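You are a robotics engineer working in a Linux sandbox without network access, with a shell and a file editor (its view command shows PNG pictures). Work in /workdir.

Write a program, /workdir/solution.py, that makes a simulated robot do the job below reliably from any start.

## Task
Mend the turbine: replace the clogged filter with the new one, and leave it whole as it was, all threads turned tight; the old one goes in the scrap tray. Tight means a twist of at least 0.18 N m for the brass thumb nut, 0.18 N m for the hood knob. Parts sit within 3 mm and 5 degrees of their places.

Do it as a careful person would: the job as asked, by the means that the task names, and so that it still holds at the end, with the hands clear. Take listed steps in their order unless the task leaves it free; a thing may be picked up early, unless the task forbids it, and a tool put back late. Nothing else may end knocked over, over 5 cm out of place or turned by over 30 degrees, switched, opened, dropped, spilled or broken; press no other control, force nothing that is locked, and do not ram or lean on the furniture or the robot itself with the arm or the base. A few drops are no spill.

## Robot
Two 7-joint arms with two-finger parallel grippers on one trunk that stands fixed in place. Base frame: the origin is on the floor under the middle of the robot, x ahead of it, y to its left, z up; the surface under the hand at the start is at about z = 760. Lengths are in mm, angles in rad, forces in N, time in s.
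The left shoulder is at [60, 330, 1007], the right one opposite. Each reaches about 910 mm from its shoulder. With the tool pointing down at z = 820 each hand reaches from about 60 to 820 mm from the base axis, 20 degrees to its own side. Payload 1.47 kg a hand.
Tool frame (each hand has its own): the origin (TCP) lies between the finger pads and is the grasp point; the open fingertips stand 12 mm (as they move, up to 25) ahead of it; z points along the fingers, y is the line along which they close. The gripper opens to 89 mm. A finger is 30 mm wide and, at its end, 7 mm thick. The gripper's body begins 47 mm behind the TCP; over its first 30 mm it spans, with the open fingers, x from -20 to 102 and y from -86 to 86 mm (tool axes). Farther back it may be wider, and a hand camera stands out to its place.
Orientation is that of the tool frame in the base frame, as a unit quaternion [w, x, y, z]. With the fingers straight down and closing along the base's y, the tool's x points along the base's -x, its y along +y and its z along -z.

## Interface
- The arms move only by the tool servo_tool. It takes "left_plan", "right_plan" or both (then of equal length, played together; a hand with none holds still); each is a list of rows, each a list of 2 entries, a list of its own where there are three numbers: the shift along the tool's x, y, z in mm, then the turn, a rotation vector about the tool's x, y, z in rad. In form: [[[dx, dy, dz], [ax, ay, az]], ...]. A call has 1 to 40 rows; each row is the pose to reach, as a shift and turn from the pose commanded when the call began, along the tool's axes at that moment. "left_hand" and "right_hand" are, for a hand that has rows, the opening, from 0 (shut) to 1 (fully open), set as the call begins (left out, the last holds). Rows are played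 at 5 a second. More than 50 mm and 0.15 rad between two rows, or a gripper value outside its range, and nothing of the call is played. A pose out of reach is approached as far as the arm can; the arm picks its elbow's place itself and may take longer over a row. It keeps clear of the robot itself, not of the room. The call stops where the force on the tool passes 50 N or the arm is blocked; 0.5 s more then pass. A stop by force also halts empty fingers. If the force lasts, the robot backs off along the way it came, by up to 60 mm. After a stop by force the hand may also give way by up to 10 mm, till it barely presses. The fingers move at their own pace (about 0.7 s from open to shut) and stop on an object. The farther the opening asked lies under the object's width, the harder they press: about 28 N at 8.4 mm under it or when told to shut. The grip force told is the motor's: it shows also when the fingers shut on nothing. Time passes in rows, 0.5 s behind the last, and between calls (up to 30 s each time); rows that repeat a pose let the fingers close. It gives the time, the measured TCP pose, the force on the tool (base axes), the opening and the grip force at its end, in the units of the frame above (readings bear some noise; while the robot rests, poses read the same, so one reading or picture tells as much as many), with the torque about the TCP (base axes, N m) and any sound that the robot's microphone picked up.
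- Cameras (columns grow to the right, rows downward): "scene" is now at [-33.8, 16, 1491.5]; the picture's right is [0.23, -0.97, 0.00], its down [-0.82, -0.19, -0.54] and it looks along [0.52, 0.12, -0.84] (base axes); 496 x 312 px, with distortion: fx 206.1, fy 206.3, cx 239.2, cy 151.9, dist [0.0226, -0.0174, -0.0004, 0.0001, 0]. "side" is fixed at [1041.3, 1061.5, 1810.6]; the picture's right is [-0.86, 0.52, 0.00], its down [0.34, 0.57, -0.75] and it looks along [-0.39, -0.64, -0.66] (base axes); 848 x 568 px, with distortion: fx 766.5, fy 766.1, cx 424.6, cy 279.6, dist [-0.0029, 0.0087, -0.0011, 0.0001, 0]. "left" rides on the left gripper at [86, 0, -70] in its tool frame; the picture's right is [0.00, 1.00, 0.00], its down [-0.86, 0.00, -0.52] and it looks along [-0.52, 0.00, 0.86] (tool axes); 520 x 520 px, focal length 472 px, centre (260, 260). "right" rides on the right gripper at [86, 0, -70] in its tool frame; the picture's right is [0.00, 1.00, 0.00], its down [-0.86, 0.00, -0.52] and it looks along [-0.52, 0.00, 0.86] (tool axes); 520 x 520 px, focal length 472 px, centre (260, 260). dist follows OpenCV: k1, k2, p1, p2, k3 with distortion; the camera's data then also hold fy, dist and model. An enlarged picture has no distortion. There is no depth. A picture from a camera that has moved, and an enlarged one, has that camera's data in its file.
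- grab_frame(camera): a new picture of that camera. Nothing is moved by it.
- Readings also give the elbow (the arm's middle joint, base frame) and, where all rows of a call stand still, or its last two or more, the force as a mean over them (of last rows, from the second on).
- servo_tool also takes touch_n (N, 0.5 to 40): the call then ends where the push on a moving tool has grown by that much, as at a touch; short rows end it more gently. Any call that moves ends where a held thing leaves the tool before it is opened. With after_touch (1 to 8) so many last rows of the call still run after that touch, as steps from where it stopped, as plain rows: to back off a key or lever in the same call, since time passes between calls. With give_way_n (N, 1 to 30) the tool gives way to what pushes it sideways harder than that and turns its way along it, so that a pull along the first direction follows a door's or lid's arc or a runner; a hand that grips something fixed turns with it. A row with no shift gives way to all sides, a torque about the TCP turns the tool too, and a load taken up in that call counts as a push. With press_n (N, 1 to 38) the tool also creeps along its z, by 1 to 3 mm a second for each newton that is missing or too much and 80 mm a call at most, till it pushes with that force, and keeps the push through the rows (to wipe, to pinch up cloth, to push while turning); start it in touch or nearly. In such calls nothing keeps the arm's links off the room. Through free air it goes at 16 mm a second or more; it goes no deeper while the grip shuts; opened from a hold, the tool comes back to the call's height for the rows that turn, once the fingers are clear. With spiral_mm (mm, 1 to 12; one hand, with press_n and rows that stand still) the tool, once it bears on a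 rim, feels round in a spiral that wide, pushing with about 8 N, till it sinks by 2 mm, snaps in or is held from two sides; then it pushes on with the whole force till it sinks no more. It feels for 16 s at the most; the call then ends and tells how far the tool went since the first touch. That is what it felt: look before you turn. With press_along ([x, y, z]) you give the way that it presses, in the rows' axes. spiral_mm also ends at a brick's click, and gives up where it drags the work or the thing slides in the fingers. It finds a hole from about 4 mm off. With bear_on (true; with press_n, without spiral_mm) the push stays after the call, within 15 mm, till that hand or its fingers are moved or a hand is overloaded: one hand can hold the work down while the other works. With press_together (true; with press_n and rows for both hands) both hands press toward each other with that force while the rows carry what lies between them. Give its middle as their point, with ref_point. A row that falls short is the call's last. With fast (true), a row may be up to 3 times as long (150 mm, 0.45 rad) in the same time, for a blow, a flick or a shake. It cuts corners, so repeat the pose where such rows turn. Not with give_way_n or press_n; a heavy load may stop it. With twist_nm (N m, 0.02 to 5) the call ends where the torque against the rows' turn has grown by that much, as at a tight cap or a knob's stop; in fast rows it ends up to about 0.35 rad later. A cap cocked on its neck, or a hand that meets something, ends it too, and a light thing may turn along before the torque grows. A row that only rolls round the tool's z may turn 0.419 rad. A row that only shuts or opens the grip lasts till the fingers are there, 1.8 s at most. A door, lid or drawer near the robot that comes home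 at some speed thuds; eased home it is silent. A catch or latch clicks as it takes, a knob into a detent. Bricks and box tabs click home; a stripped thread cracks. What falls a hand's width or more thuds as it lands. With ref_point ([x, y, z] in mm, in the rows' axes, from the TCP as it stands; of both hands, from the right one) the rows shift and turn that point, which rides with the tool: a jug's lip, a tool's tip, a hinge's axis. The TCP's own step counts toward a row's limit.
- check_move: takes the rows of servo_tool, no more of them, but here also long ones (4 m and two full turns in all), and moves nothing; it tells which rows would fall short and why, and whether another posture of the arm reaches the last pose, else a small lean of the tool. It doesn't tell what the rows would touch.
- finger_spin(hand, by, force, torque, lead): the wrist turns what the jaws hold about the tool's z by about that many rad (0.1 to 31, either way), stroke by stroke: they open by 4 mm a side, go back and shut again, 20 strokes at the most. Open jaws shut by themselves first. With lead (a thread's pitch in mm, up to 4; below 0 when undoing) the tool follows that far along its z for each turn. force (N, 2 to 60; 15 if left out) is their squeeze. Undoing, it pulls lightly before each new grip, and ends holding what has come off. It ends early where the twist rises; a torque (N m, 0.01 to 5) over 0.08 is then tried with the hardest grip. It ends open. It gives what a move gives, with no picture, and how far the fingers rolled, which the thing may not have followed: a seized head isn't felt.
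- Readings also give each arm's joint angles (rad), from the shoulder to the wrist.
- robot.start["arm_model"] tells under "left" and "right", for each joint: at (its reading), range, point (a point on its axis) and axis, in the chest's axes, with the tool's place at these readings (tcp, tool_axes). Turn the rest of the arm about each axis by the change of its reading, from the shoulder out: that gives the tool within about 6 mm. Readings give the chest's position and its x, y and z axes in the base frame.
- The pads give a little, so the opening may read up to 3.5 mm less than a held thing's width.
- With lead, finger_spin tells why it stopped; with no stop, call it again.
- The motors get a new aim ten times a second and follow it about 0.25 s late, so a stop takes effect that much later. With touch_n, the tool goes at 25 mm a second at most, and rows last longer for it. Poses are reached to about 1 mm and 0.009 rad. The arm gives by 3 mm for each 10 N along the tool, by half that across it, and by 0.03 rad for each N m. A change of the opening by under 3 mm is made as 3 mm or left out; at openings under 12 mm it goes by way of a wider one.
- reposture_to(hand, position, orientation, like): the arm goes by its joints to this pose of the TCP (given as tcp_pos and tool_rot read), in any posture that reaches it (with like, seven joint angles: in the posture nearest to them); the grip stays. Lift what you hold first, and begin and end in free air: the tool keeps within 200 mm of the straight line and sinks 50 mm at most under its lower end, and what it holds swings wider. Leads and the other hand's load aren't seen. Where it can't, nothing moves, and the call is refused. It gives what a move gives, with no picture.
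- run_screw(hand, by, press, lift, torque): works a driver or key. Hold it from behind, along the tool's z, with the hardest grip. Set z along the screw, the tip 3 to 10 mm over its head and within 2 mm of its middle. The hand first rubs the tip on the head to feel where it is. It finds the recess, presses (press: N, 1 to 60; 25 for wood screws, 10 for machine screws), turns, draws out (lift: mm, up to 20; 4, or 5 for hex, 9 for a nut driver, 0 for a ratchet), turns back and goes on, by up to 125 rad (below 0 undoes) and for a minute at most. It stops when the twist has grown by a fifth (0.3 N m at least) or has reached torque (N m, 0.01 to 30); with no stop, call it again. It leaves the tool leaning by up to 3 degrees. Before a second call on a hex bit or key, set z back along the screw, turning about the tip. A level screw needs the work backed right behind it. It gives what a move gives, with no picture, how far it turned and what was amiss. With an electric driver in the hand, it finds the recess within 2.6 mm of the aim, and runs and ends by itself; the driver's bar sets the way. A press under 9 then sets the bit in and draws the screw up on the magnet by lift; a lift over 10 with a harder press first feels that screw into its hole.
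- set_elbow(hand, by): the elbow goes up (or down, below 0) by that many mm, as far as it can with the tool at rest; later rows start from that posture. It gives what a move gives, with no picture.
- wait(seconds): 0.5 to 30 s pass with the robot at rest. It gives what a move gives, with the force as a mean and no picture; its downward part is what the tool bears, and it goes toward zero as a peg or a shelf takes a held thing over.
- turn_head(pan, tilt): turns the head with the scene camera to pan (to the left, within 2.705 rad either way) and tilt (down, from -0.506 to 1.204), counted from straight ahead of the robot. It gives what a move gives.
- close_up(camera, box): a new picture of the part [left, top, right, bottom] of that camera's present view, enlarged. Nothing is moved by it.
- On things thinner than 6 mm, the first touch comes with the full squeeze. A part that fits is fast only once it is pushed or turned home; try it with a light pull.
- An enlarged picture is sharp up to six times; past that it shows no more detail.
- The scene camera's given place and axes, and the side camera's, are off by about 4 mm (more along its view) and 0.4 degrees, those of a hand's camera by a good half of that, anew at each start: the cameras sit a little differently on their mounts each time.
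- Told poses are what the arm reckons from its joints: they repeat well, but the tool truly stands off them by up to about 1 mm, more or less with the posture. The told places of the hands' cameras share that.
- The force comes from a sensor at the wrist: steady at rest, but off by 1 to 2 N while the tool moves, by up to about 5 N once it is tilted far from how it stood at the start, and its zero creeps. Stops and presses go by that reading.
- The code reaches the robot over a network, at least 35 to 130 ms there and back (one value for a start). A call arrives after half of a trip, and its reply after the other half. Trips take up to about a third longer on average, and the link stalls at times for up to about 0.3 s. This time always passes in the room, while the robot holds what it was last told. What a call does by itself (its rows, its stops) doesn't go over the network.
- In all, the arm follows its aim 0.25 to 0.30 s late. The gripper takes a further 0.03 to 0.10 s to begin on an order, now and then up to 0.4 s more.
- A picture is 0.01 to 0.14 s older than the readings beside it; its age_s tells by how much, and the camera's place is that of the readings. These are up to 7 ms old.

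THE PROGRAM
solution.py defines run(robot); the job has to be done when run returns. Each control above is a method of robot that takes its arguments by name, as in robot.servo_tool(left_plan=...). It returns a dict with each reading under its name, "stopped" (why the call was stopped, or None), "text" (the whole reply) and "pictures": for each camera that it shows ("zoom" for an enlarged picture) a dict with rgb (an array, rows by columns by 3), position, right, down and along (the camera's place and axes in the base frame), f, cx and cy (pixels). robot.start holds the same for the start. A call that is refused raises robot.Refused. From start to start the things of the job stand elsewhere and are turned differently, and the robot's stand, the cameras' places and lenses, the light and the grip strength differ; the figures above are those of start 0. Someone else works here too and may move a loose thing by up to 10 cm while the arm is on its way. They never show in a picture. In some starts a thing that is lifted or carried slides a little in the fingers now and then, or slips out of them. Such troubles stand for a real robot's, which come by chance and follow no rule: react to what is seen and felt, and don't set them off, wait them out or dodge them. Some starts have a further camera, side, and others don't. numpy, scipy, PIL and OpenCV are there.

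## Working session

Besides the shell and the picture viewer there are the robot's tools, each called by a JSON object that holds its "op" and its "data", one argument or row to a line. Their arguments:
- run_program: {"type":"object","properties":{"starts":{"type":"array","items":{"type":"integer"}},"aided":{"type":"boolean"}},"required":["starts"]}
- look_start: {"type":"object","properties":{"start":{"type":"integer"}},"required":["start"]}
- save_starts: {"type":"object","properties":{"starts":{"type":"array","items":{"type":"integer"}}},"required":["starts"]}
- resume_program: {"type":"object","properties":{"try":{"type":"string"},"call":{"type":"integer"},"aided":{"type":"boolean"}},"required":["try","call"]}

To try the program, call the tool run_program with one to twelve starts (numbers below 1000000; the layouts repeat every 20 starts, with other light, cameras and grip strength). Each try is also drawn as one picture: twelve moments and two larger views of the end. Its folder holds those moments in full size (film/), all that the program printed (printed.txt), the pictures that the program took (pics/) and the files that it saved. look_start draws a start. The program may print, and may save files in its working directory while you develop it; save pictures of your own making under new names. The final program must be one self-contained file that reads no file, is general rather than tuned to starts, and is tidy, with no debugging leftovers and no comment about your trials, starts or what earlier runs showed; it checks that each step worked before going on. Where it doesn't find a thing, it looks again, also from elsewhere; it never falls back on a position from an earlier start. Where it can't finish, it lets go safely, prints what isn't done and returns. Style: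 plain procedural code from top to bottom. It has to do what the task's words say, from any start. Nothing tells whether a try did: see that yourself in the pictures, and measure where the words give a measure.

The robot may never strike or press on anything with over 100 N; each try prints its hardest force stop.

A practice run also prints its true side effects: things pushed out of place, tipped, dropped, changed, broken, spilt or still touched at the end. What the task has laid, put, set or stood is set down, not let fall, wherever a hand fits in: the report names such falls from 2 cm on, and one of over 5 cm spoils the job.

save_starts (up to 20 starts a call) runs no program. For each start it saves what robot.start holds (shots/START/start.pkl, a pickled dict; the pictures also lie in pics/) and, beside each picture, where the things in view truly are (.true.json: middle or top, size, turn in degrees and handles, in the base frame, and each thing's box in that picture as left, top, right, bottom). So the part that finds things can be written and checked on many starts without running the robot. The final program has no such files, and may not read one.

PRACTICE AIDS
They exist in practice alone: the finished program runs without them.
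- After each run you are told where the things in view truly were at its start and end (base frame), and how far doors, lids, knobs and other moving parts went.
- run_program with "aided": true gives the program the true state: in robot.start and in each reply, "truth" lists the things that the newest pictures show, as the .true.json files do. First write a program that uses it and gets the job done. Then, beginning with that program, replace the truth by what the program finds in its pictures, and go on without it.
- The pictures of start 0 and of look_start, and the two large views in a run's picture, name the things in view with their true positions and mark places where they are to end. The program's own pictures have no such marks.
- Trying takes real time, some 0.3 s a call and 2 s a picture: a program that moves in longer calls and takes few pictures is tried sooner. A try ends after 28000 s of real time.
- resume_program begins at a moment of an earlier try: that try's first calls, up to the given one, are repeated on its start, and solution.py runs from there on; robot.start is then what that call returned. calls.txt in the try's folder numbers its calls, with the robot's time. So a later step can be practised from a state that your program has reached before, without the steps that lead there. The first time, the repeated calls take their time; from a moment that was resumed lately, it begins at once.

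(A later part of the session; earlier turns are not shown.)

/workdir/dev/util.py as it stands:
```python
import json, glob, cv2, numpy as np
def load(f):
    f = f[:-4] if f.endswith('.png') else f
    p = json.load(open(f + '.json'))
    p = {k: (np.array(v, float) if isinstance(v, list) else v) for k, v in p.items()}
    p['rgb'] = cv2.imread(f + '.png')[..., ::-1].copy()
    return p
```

```bash
cd /workdir; grep -n -B22 -A45 -m1 SETBACK runs/024_start43/log.txt | cut -c1-230; python3 dev/summ.py '024_*' | cut -c1-400
```

```text
240-   #225 934s servo  [576.1, -80.8, 1045.1] j7 0.03 F [-0.5, -0.5, -0.1] Tz 0.02 w 88.8  
241-#226 934s case case pic 226 [576.95 -79.97  -0.  ] support 0.73 TRUE [575.0, -73.0, 851.0] tilt 0 z [760.0, 942.0]
242-   #227 936s servo  [577.1, -80.5, 994.6] j7 0.03 F [-0.9, -0.7, -0.6] Tz 0.02 w 88.8  
243-#228 936s tip tip pic 228 [576.36 -80.4  942.  ] support 0.56 
244-   #229 938s servo  [576.2, -80.3, 995.1] j7 0.03 F [-0.8, -0.8, -0.5] Tz 0.02 w 88.8  
245-#230 938s top nut pic 230 [576.96 -80.09 899.28] support 0.66 TRUE [575.0, -80.0, 904.0] tilt 0 z [898.0, 911.0]
246-   #231 939s servo  [576.2, -80.4, 995.1] j7 0.03 F [-0.8, -0.8, -0.4] Tz 0.02 w 88.8  
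247-   #232 943s servo  [645.4, -438.9, 1006.5] j7 -0.04 F [-0.7, -0.8, -0.3] Tz 0.01 w 88.8  
248-#233 943s       tilt 0.0 [ 615.26 -432.16    0.  ] 0.65
249-#233 943s far hood pic 233 [ 615.26 -432.16  809.5     0.      0.  ] support 0.65 TRUE [614.0, -432.0, 809.0] tilt 0 z [760.0, 859.0]
250-#233 943s grip pose hood [ 615.26 -432.16  870.     -0.83    0.      0.  ] (array([ 0. ,  0. , 60.5]), np.float64(0.0)) room 30.68
251-   #234 945s servo  [645.5, -439.1, 1006.5] j7 -0.04 F [-0.9, -0.6, -0.3] Tz 0.02 w 54.1  
252-   #235 947s servo  [616.2, -432.6, 930.5] j7 0.59 F [-0.7, -0.5, -0.2] Tz 0.01 w 54.1  
253-   #236 949s servo {'touch_n': 4.0} [616.0, -432.8, 892.2] j7 0.58 F [-0.6, -0.8, -0.3] Tz 0.02 w 54.1  
254-#237 949s       tilt 0.0 [ 615.86 -432.76    0.  ] 0.54
255-#237 949s       tilt 1.57 [ 604.01 -428.56    1.35] 0.18
256-#237 949s near hood pic 237 [ 615.86 -432.76  809.5     0.      0.  ] support 0.54 TRUE [614.0, -432.0, 809.0] tilt 0 z [760.0, 859.0]
257-   #238 950s servo  [616.0, -432.9, 892.6] j7 0.59 F [-0.6, -0.8, -0.4] Tz 0.02 w 54.1  
258-   #239 953s servo {'touch_n': 4.0} [615.8, -432.9, 869.7] j7 0.59 F [-0.8, -0.7, -0.1] Tz 0.02 w 54.1  
259-   #240 955s servo  [615.7, -432.9, 870.0] j7 0.59 F [-0.8, -0.7, 0.0] Tz 0.01 w 39.2  
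260-   #241 957s servo  [616.0, -433.0, 900.1] j7 0.59 F [-0.7, -0.6, -1.3] Tz 0.01 w 39.2  
261-   #242 959s servo  [600.8, -297.7, 975.8] j7 0.39 F [-0.8, -0.9, -0.1] Tz 0.02 w 0.0 stopped in row 7 (right hand): the held thing left the tool; the commanded pose is now the measured one 
262:#242 959s SETBACK the hood slipped from the fingers
263-   #243 960s servo  [600.9, -297.5, 975.5] j7 0.39 F [-1.0, -0.7, -0.1] Tz 0.02 w 53.1  
264-   #244 962s servo {'touch_n': 8.0} [600.6, -297.5, 1001.6] j7 0.39 F [-0.6, -0.8, -0.2] Tz 0.01 w 53.1  
265-   #245 963s servo  [600.6, -297.5, 1001.3] j7 0.39 F [-0.5, -0.7, -0.4] Tz 0.02 w 88.8  
266-   #246 966s servo  [575.6, -79.8, 1045.0] j7 0.04 F [-1.1, -0.7, -0.1] Tz 0.02 w 88.8  
267-#247 966s case case pic 247 [577.11 -80.03  -0.  ] support 0.72 TRUE [575.0, -73.0, 851.0] tilt 0 z [760.0, 942.0]
268-   #248 968s servo  [577.4, -80.6, 994.6] j7 0.04 F [-0.7, -0.7, -0.5] Tz 0.03 w 88.8  
269-#249 968s tip tip pic 249 [576.31 -80.14 942.  ] support 0.55 
270-   #250 969s servo  [577.2, -80.5, 994.9] j7 0.04 F [-0.7, -0.5, -0.4] Tz 0.02 w 88.8  
271-   #251 972s servo  [630.8, -296.2, 1008.4] j7 -0.01 F [-0.6, -0.7, -0.4] Tz 0.02 w 88.8  
272-#252 972s       tilt 0.0 [ 623.24 -271.15    0.  ] 0.3
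273-#252 972s       tilt 1.57 [ 626.06 -271.61    2.05] 0.33
274-#252 972s far hood pic 252 [ 623.24 -271.15  813.5     0.      0.  ] support 0.3 TRUE [638.0, -469.0, 810.0] tilt 142 z [742.0, 879.0]
275-#252 972s grip pose hood [ 623.24 -271.15  874.      0.88   -0.      0.  ] (array([ 0. ,  0. , 60.5]), np.float64(0.0)) room 26.94
276-   #253 976s servo  [630.7, -296.0, 1008.4] j7 -0.00 F [-0.6, -0.7, -0.3] Tz 0.02 w 54.1  
277-   #254 978s servo  [623.3, -271.2, 934.1] j7 -0.75 F [-0.7, -0.9, 0.0] Tz 0.01 w 54.1  
278-   #255 981s servo {'touch_n': 4.0} [622.9, -271.0, 896.2] j7 -0.75 F [-0.8, -0.7, -0.1] Tz 0.03 w 54.1  
279-#256 981s       tilt 0.0 [ 631.57 -282.17    0.  ] 0.06
280-#256 981s       tilt 1.57 [ 621.29 -256.15   -3.2 ] 0.22
281-#256 981s near hood pic 256 [ 621.29 -256.15  801.5     1.57   -3.2 ] support 0.22 TRUE [638.0, -469.0, 810.0] tilt 142 z [742.0, 879.0]
282-   #257 982s servo  [623.3, -271.0, 895.5] j7 -0.75 F [-1.0, -0.7, -0.2] Tz 0.03 w 88.8  
283-   #258 985s servo  [631.2, -295.9, 1008.8] j7 -0.00 F [-0.8, -0.8, -0.1] Tz 0.01 w 88.8  
284-#259 985s       tilt 0.0 [ 623.58 -271.65    0.  ] 0.33
285-#259 985s       tilt 1.57 [ 621.13 -274.9     2.18] 0.33
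286-#259 985s far hood pic 259 [ 623.58 -271.65  813.5     0.      0.  ] support 0.33 TRUE [638.0, -469.0, 810.0] tilt 142 z [742.0, 879.0]
287-#259 985s grip pose hood [ 623.58 -271.65  874.      0.88   -0.      0.  ] (array([ 0. ,  0. , 60.5]), np.float64(0.0)) room 26.71
288-   #260 988s servo  [631.2, -295.9, 1008.8] j7 -0.00 F [-0.9, -0.8, -0.1] Tz 0.02 w 54.1  
289-   #261 991s servo  [623.2, -271.3, 934.2] j7 -0.75 F [-0.7, -0.7, -0.2] Tz 0.02 w 54.1  
290-   #262 993s servo {'touch_n': 4.0} [623.3, -271.0, 895.6] j7 -0.75 F [-0.9, -0.9, -0.3] Tz 0.01 w 54.1  
291-#263 993s       tilt 0.0 [ 631.6  -281.92    0.  ] 0.05
292-#263 993s       tilt 1.57 [ 618.18 -254.85    3.12] 0.24
293-#263 993s near hood pic 263 [ 618.18 -254.85  801.5     1.57    3.12] support 0.24 TRUE [638.0, -469.0, 810.0] tilt 142 z [742.0, 879.0]
294-   #264 995s servo  [623.4, -271.0, 896.0] j7 -0.75 F [-0.8, -0.8, -0.5] Tz 0.03 w 88.8  
295-   #265 998s servo  [584.6, -273.5, 1009.0] j7 -2.02 F [-0.7, -0.7, 0.1] Tz 0.01 w 88.8  
296-#266 998s       tilt 0.0 [ 573.35 -241.68    0.  ] 0.21
297-#266 998s       tilt 1.57 [ 559.49 -258.72   -1.6 ] 0.36
298-#266 998s far hood pic 266 [ 559.49 -258.72  801.5     1.57   -1.6 ] support 0.36 TRUE [638.0, -469.0, 810.0] tilt 142 z [742.0, 879.0]
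299-#266 998s grip pose hood [ 558.04 -308.47  822.21   -1.6     0.45   -0.01] (array([-35.8 ,   0.  ,  40.29]), np.float64(1.1207963267948966)) room 0.0
300-   #267 1006s servo  [269.3, -520.8, 1199.3] j7 0.02 F [-1.0, -0.9, -0.3] Tz 0.02 w 88.8  
301-#268 1006s       tilt 0.0 [ 542.72 -239.17    0.  ] 0.3
302-#268 1006s       tilt 1.57 [ 554.57 -256.85   -1.51] 0.35
303-#268 1006s far hood pic 268 [ 554.57 -256.85  801.5     1.57   -1.51] support 0.35 TRUE [638.0, -469.0, 810.0] tilt 142 z [742.0, 879.0]
304-#268 1006s grip pose hood [ 557.47 -306.53  822.21   -1.51    0.45    0.03] (array([-35.8 ,   0.  ,  40.29]), np.float64(1.1207963267948966)) room 0.0
305-   #269 1009s servo  [269.7, -520.5, 1199.1] j7 0.02 F [-0.8, -0.9, -0.4] Tz 0.03 w 88.8  
306-   #270 1013s servo  [586.8, -324.2, 1008.5] j7 2.15 F [-0.5, -0.9, -0.2] Tz 0.03 w 88.8  
307-#271 1013s       tilt 0.0 [ 577.04 -305.3     0.  ] 0.32
024_start41 case 0.51 case#13; tip 0.54 tip#80; calib 0.65 knob#17; top 0.53 hood#258; held 0.55 plate#114; tray 0.49 tray#132; scrapped 0.73 old filter#139; far 0.60 plate#173; near 0.00 knob#265; check 0.39 case#245;
    held knob 53 [-2.5 -0.7  1.9] -0.10 0.69
    held knob 279 [ 0.5  0.3 -0.2] -0.08 0.67
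    #186 728s touch plate True dz 17.48 [-0.11  0.17]
       #187 731s servo {'press_n': 8.0, 'spiral_mm': 3.0} [525.3, 70.5, 912.7] j7 0.09 F [0.2, -0.4, 0.5] Tz -0.01 w 23.3 stopped in row 1 (right hand): it sank and bears again, or is held from two sides;
    moved knob 268 [ 447.  -255.3  768.5    0.     0. ] [ 503.6 -269.4  768.5    0.     0. ]
024_start43 case 0.57 case#36; tip 0.52 tip#541; calib 0.64 knob#19; top 0.55 hood#64; held 0.53 hood#71; tray 0.52 tray#131; scrapped 0.75 old filter#138; far 0.00 hood#551; near 0.08 hood#359; check 0.49 case#156;
    held nut 95 [ 3.1  0.5 -1.1] -0.01 0.78
    #185 710s touch plate True dz 17.66 [-0.02 -0.27]
       #186 713s servo {'press_n': 8.0, 'spiral_mm': 3.0} [576.8, -79.5, 912.8] j7 0.10 F [-1.1, -0.3, 0.4] Tz 0.02 w 23.7 stopped in row 1 (right hand): it sank and bears again, or is held from two sides
       #242 959s servo  [600.8, -297.7, 975.8] j7 0.39 F [-0.8, -0.9, -0.1] Tz 0.02 w 0.0 stopped in row 7 (right hand): the held thing left the tool; the commanded pose is now the measured one 
    #242 959s SETBACK the hood slipped from the fingers
    #308 1106s SETBACK the hood was not found where the hand can take it
    #368 1236s SETBACK the hood was not found where the hand can take it
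    #469 1454s SETBACK the hood was not found where the hand can take it
    #534 1600s SETBACK the hood was not found where the hand can take it
    #555 1634s SETBACK the hood was not found where the hand can take it
    moved hood 252 [ 601.  -298.1  813.5    0.     0. ] [ 623.2 -271.1  813.5    0.     0. ]
    moved hood 259 [ 601.  -298.1  813.5    0.     0. ] [ 623.6 -271.6  813.5    0.     0. ]
    moved hood 266 [ 601.  -298.1  813.5    0.     0. ] [ 559.5 -258.7  801.5    1.6   -1.6]
    moved hood 268 [ 601.  -298.1  813.5    0.     0. ] [ 554.6 -256.8  801.5    1.6   -1.5]
    moved hood 271 [ 601.  -298.1  813.5    0.     0. ] [ 490.8 -280.5  797.5    1.6    3.2]
    moved hood 277 [ 490.8 -280.5  797.5    1.6    3.2] [ 616.  -575.2  797.5    1.6    0.9]
    moved hood 279 [ 490.8 -280.5  797.5    1.6    3.2] [565.4 -48.6 872.5   1.6   1.6]
    moved hood 285 [ 490.8 -280.5  797.5    1.6    3.2] [ 623.  -581.6  797.5    1.6    0.9]
    moved hood 291 [ 490.8 -280.5  797.5    1.6    3.2] [525.  156.5 797.5   1.6  -1.4]
    moved hood 293 [525.  156.5 797.5   1.6  -1.4] [ 664.3 -495.1  797.5    1.6   -1.5]
    moved hood 295 [525.  156.5 797.5   1.6  -1.4] [556.9 880.7 797.5   1.6   2.6]
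    moved hood 298 [525.  156.5 797.5   1.6  -1.4] [618.8  44.6 797.5   1.6  -1.7]
    moved hood 301 [525.  156.5 797.5   1.6  -1.4] [ 564.2 -246.5  813.5    0.     0. ]
    moved hood 308 [525.  156.5 797.5   1.6  -1.4] [ 634.  -461.8  797.5    1.6    0.3]
    moved hood 318 [525.  156.5 797.5   1.6  -1.4] [377.9 216.5 797.5   1.6   1.8]
    moved hood 325 [377.9 216.5 797.5   1.6   1.8] [335.8 241.3 809.5   0.    0. ]
    moved hood 336 [377.9 216.5 797.5   1.6   1.8] [514.3 165.9 797.5   1.6   1.6]
    moved hood 338 [377.9 216.5 797.5   1.6   1.8] [513.3 277.  797.5   1.6   1.9]
    moved hood 341 [377.9 216.5 797.5   1.6   1.8] [517.5 263.4 797.5   1.6   1.9]
    moved hood 343 [377.9 216.5 797.5   1.6   1.8] [533.9  48.4 797.5   1.6  -1.6]
    moved hood 345 [377.9 216.5 797.5   1.6   1.8] [473.9 363.5 797.5   1.6   2. ]
    moved hood 347 [377.9 216.5 797.5   1.6   1.8] [ 303.8 -160.5  797.5    1.6   -2.2]
    moved hood 353 [377.9 216.5 797.5   1.6   1.8] [514.7 485.7 797.5   1.6   0.3]
    moved hood 355 [377.9 216.5 797.5   1.6   1.8] [ 263.  -347.4  797.5    1.6   -2.6]
    moved hood 361 [377.9 216.5 797.5   1.6   1.8] [248.  938.9 797.5   1.6   2.8]
    moved hood 364 [248.  938.9 797.5   1.6   2.8] [261.8 384.3 797.5   1.6   2.1]
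    moved hood 378 [261.8 384.3 797.5   1.6   2.1] [331.  331.4 797.5   1.6   0.2]
    moved hood 385 [261.8 384.3 797.5   1.6   2.1] [221.7 316.4 809.5   0.    0. ]
    moved hood 392 [261.8 384.3 797.5   1.6   2.1] [289.3 305.  797.5   1.6   0.1]
    moved hood 402 [261.8 384.3 797.5   1.6   2.1] [240.7 323.9 797.5   1.6   2.6]
    moved hood 417 [261.8 384.3 797.5   1.6   2.1] [389.3 333.7 797.5   1.6  -0. ]
    moved hood 423 [261.8 384.3 797.5   1.6   2.1] [317.1 229.8 797.5   1.6  -0.9]
    moved hood 429 [261.8 384.3 797.5   1.6   2.1] [396.4 476.5 797.5   1.6   2.5]
    moved hood 431 [261.8 384.3 797.5   1.6   2.1] [ 303.6 -160.5  797.5    1.6   -2.2]
    moved hood 437 [261.8 384.3 797.5   1.6   2.1] [342.9 912.8 797.5   1.6   2.8]
    moved hood 439 [261.8 384.3 797.5   1.6   2.1] [ 165.3 -357.7  797.5    1.6   -2.8]
    moved hood 445 [261.8 384.3 797.5   1.6   2.1] [ 269.3 1069.2  797.5    1.6    2.8]
    moved hood 448 [261.8 384.3 797.5   1.6   2.1] [263.7 317.9 797.5   1.6   2.2]
    moved hood 455 [263.7 317.9 797.5   1.6   2.2] [ 261.8 -215.   797.5    1.6   -2.2]
    moved hood 462 [ 261.8 -215.   797.5    1.6   -2.2] [264.6 318.2 797.5   1.6   2.2]
    moved hood 469 [264.6 318.2 797.5   1.6   2.2] [ 289.7 -232.9  797.5    1.6   -0.1]
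    moved hood 479 [264.6 318.2 797.5   1.6   2.2] [255.  205.2 797.5   1.6  -3.1]
    moved hood 486 [264.6 318.2 797.5   1.6   2.2] [255.5 206.6 797.5   1.6  -3.1]
    moved hood 493 [264.6 318.2 797.5   1.6   2.2] [217.7 265.8 797.5   1.6  -0. ]
    moved hood 499 [264.6 318.2 797.5   1.6   2.2] [334.5 244.6 797.5   1.6  -0.9]
    moved hood 506 [264.6 318.2 797.5   1.6   2.2] [236.5 182.  797.5   1.6  -1.6]
    moved hood 512 [264.6 318.2 797.5   1.6   2.2] [315.3 228.8 797.5   1.6  -0.9]
    moved hood 518 [264.6 318.2 797.5   1.6   2.2] [396.4 476.9 797.5   1.6   2.5]
    moved hood 520 [264.6 318.2 797.5   1.6   2.2] [ 305.  -161.5  797.5    1.6   -2.2]
    moved hood 526 [264.6 318.2 797.5   1.6   2.2] [210.7 844.2 797.5   1.6  -0.3]
    moved hood 528 [264.6 318.2 797.5   1.6   2.2] [ 158.7 -340.   797.5    1.6   -2.8]
    moved hood 534 [264.6 318.2 797.5   1.6   2.2] [ 258.6 1035.8  797.5    1.6    2.8]
    moved hood 543 [ 258.6 1035.8  797.5    1.6    2.8] [ 281.1 1033.   797.5    1.6    2.8]
    moved hood 545 [ 281.1 1033.   797.5    1.6    2.8] [342.5 912.2 797.5   1.6   2.8]
    moved hood 547 [ 281.1 1033.   797.5    1.6    2.8] [ 309.2 1114.9  797.5    1.6    2.8]
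    moved hood 549 [ 281.1 1033.   797.5    1.6    2.8] [414.6 555.2 797.5   1.6  -1.1]
    moved hood 551 [ 281.1 1033.   797.5    1.6    2.8] [ 127.7 1279.6  809.5    0.     0. ]
    moved hood 553 [ 281.1 1033.   797.5    1.6    2.8] [428.4 335.2 809.5   0.    0. ]
    moved hood 555 [ 281.1 1033.   797.5    1.6    2.8] [ 127.7 1479.6  809.5    0.     0. ]
024_start46 case 0.50 case#13; tip 0.46 tip#168; calib 0.64 knob#17; top 0.50 hood#271; held 0.54 plate#114; tray 0.54 tray#132; scrapped 0.76 old filter#139; far 0.37 plate#173; near 0.48 plate#181; check 0.44 case#157;
    #190 720s touch plate True dz 17.58 [-0.34 -0.19]
       #191 729s servo {'press_n': 8.0, 'spiral_mm': 3.0} [475.0, -30.4, 912.9] j7 0.05 F [-0.5, -0.1, 0.3] Tz 0.0 w 24.0 stopped in row 1 (right hand): it sank and bears again, or is held from two sides;
    #259 1011s touch hood True dz 22.67 [0.13 0.25]
       #260 1026s servo {'press_n': 8.0, 'spiral_mm': 3.0} [475.7, -29.1, 944.9] j7 0.06 F [0.6, -0.3, -0.9] Tz 0.01 w 40.1 stopped in row 1 (right hand): it sank and bears again, or is held from two side
    #293 1082s SETBACK the knob did not catch its thread
    moved hood 239 [ 517.2 -370.2  809.5    0.     0. ] [ 507.9 -252.5  801.5    1.6    3.4]
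    moved hood 242 [ 517.2 -370.2  809.5    0.     0. ] [ 507.6 -252.7  801.5    1.6    3.4]
024_start53 case 0.57 case#60; tip 0.51 tip#123; calib 0.67 knob#19; top 0.54 hood#64; held 0.60 hood#71; tray 0.51 tray#132; scrapped 0.76 old filter#139; far 0.51 plate#173; near 0.63 hood#239; check 0.42 case#245;
    held new filter 158 [ 1.7 -0.9  1.5] -0.15 0.64
    held nut 213 [1.3 1.4 2.4] -0.00 0.71
    #186 700s touch plate True dz 17.9 [-0.51  0.56]
       #187 704s servo {'press_n': 8.0, 'spiral_mm': 3.0} [474.3, 69.9, 913.4] j7 0.23 F [0.3, 0.2, 0.5] Tz 0.01 w 23.6 stopped in row 1 (right hand): it sank and bears again, or is held from two sides; t
    #223 921s tight nut dz 2.2
```

```bash
cd /workdir; grep -n -B16 -A30 -m1 SETBACK runs/024_start46/log.txt | cut -c1-260
```

```text
318-   #280 1052s servo  [397.7, -359.1, 846.9] j7 0.01 F [-0.3, -0.4, -0.9] Tz 0.01 w 43.2  
319-   #281 1054s servo {'touch_n': 4.0} [398.1, -358.9, 809.0] j7 0.00 F [-0.2, -0.2, -1.2] Tz 0.01 w 43.2  
320-#282 1054s       tilt 0.0 [ 398.23 -358.82    0.  ] 0.73
321-#282 1054s near knob pic 282 [ 398.23 -358.82  768.5     0.      0.  ] support 0.73 TRUE [398.0, -358.0, 768.0] tilt 0 z [760.0, 777.0]
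322-   #283 1055s servo  [398.2, -358.9, 809.4] j7 0.00 F [-0.4, -0.3, -0.7] Tz 0.01 w 43.2  
323-   #284 1058s servo {'touch_n': 4.0} [398.2, -358.6, 786.9] j7 0.01 F [-0.1, -0.6, -1.0] Tz 0.0 w 43.2  
324-   #285 1059s servo  [398.1, -358.6, 786.8] j7 0.01 F [-0.3, -0.4, -0.6] Tz 0.0 w 28.8  
325-   #286 1061s servo  [398.5, -358.4, 816.7] j7 0.02 F [-0.5, -0.1, -1.1] Tz 0.0 w 28.8  
326-   #287 1067s servo  [476.0, -31.2, 984.5] j7 -2.38 F [-0.1, -0.3, -1.1] Tz 0.01 w 28.8  
327-#288 1067s check case pic 288 [473.77 -31.2    0.  ] support 0.46 TRUE [475.0, -23.0, 851.0] tilt 0 z [760.0, 942.0]
328-#289 1067s held knob pic 289 [-1.25 -1.12 -0.38  0.  ] support 0.73 TRUE [477.0, -31.0, 966.0] tilt 0 z [958.0, 975.0]
329-   #290 1069s servo  [474.4, -29.7, 973.2] j7 -2.38 F [-0.2, -0.5, -0.8] Tz 0.0 w 28.8  
330-   #291 1071s servo {'touch_n': 3.0} [474.0, -29.8, 966.7] j7 -2.38 F [-0.6, -0.3, -0.4] Tz 0.01 w 28.8 stopped in row 5 (right hand): the force on the tool changed by as much as was asked; the commanded pose now lies on the 
331-#291 1071s touch knob True dz 0.08 [-0.16  0.32]
332-   #292 1079s servo {'press_n': 4.0, 'twist_nm': 0.25} [474.8, -31.1, 966.2] j7 2.40 F [0.0, 0.1, 4.8] Tz 0.04 w 28.8  
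333-   #293 1082s servo {'touch_n': 5.0} [474.8, -31.2, 966.2] j7 2.40 F [1.6, 2.9, -3.8] Tz 0.02 w 28.8  
334:#293 1082s SETBACK the knob did not catch its thread
335-   #294 1083s servo {'touch_n': 5.0} [474.9, -31.2, 966.2] j7 2.40 F [0.5, 2.2, -1.2] Tz 0.01 w 28.8 stopped in row 4 (right hand): the force on the tool changed by as much as was asked; the commanded pose now lies on the 
336-   #295 1084s servo  [474.9, -31.2, 966.2] j7 2.40 F [0.5, 2.3, -1.4] Tz 0.01 w 28.8  
337-   #296 1085s servo  [474.5, -32.5, 965.9] j7 2.39 F [-0.4, -0.2, -0.7] Tz 0.0 w 42.7  
338-   #297 1087s servo {'touch_n': 8.0} [474.1, -32.6, 991.3] j7 2.40 F [-0.1, -0.4, -0.9] Tz 0.0 w 42.7  
339-   #298 1088s servo  [474.3, -32.5, 991.4] j7 2.40 F [-0.3, -0.1, -0.9] Tz 0.0 w 88.8  
340-   #299 1093s servo  [474.6, -32.4, 1044.8] j7 0.01 F [-0.5, -0.2, -0.7] Tz 0.01 w 88.8  
341-#300 1093s case case pic 300 [476.39 -30.45  -0.  ] support 0.55 TRUE [475.0, -23.0, 851.0] tilt 0 z [760.0, 942.0]
342-   #301 1095s servo  [476.1, -30.3, 994.8] j7 0.01 F [-0.2, -0.3, -0.7] Tz 0.01 w 88.8  
343-#302 1095s tip knob pic 302 [475.24 -31.37 939.11] support 0.72 TRUE [475.0, -30.0, 948.0] tilt 0 z [939.0, 956.0]
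344-   #303 1097s servo  [475.3, -31.4, 994.8] j7 0.01 F [-0.2, -0.3, -0.7] Tz 0.0 w 88.8  
345-#304 1097s top knob pic 304 [475.24 -31.49 939.19] support 0.73 TRUE [475.0, -30.0, 948.0] tilt 0 z [939.0, 956.0]
346-   #305 1098s servo  [475.3, -31.4, 994.8] j7 0.01 F [-0.4, -0.2, -0.4] Tz 0.0 w 43.7  
347-   #306 1102s servo  [475.4, -31.9, 986.2] j7 1.57 F [-0.5, 0.1, -0.6] Tz -0.01 w 43.7  
348-   #307 1104s servo {'touch_n': 4.0} [474.9, -31.9, 965.9] j7 1.57 F [-0.3, -0.4, -0.6] Tz 0.01 w 43.7  
349-   #308 1105s servo  [475.8, -31.4, 966.4] j7 1.57 F [1.6, 1.3, -0.5] Tz 0.01 w 29.5  
350-   #309 1107s servo {'touch_n': 5.0} [475.8, -31.3, 966.4] j7 1.57 F [-0.4, 0.0, -0.6] Tz 0.01 w 29.5 stopped in row 5 (right hand): the force on the tool changed by as much as was asked; the commanded pose now lies on the 
351-   #310 1108s servo  [475.8, -31.3, 966.4] j7 1.57 F [-0.2, -0.1, -0.3] Tz 0.01 w 29.5  
352-   #311 1118s finge {'by': -3, 'force': 15, 'torque': 0.45, 'lead': -1.0} [474.3, -28.7, 967.1] j7 -1.40 F [-0.3, -0.2, -0.4] Tz 0.0 w 44.9  {'fingers rolled': -3.002, 'strokes': 2}
353-   #312 1136s finge {'by': -31, 'force': 15, 'torque': 0.08, 'lead': -1.0} [475.3, -30.7, 972.1] j7 -2.62 F [-0.3, -0.5, -0.9] Tz 0.01 w 29.5 it has come off its thread and is still held {'fingers rolled': -4.363, 'strokes': 2}
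354-   #313 1137s servo  [475.2, -30.7, 971.8] j7 -2.62 F [-0.3, -0.6, -0.8] Tz 0.01 w 29.5  
355-   #314 1140s servo {'touch_n': 5.0} [475.3, -30.6, 978.5] j7 -2.62 F [-0.3, -0.4, -0.8] Tz 0.0 w 29.5  
356-   #315 1140s servo {'touch_n': 10.0} [475.2, -30.7, 980.8] j7 -2.62 F [-0.4, -0.3, -0.8] Tz 0.01 w 29.5  
357-   #316 1142s servo  [475.0, -30.6, 985.4] j7 -2.37 F [-0.4, -0.2, -0.7] Tz 0.01 w 29.5  
358-#317 1142s check case pic 317 [473.92 -31.18   0.01] support 0.44 TRUE [475.0, -23.0, 851.0] tilt 0 z [760.0, 942.0]
359-#318 1142s held knob pic 318 [-0.63 -0.9   0.15 -0.01] support 0.69 TRUE [475.0, -30.0, 967.0] tilt 0 z [958.0, 975.0]
360-   #319 1144s servo  [474.3, -30.5, 973.7] j7 -2.36 F [-0.3, -0.5, -0.6] Tz 0.01 w 29.5  
361-   #320 1146s servo {'touch_n': 3.0} [474.7, -30.1, 967.1] j7 -2.36 F [0.0, -0.3, -0.4] Tz 0.04 w 29.5 stopped in row 5 (right hand): the force on the tool changed by as much as was asked; the commanded pose now lies on the 
362-#320 1146s touch knob True dz -0.04 [0.06 0.29]
363-   #321 1155s servo {'press_n': 4.0, 'twist_nm': 0.25} [474.9, -30.2, 966.3] j7 2.40 F [1.2, 2.2, 3.9] Tz 0.04 w 29.5  
364-   #322 1156s servo {'touch_n': 5.0} [474.9, -30.2, 966.3] j7 2.40 F [0.8, 1.9, -1.1] Tz 0.0 w 29.5 stopped in row 5 (right hand): the force on the tool changed by as much as was asked; the commanded pose now lies on the 
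```

```bash
cd /workdir; sed -i 's/^\(.*\)moved\(.*\)$/\1moved\2/' dev/summ.py; cat dev/summ.py; python3 dev/rec.py 420 4 024_start43:252,268,279,293 024_start46:239,242,173,181
```

```text
import sys,glob,re,pickle,numpy as np
np.set_printoptions(suppress=True,precision=1,linewidth=200)
for a in sys.argv[1:]:
  for run in sorted(glob.glob('/workdir/runs/'+a)):
    R=pickle.load(open(run+'/records.pkl','rb')); L=open(run+'/log.txt').read().splitlines()
    mins={}
    for r in R: mins.setdefault(r['tag'],[]).append((round(float(r['support']),2),r['name'],r['call']))
    print(run.split('/')[-1],' '.join('%s %.2f %s#%d;'%(t,*min(v)) for t,v in mins.items()))
    for r in R:
        if r['tag']=='held' and (abs(r['result'][3])>.04 or abs(r['result'][0])>2.8 or abs(r['result'][2])>2.2):
            print('    held',r['name'],r['call'],r['result'][:3],'%.2f'%r['result'][3],'%.2f'%r['support'])
    far={}
    for l in L:
        m=re.search(r'touch (.*) (True|False) dz (\S+)',l)
        if m and (abs(float(m.group(3)))>1.8 or m.group(2)=='False'): print('   ',l[:150])
        m=re.search(r'(set down|tight) .* dz (\S+)',l)
        if m and abs(float(m.group(2)))>2: print('   ',l[:150])
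        if 'SETBACK' in l or 'spiral' in l or 'left the tool' in l: print('   ',l[:200])
    for r in R:
        if r['tag']=='far' and 'near' in r and np.linalg.norm(r['near'][:2]-r['result'][:2])>6: print('    moved',r['name'],r['call'],r['near'],r['result'])
```

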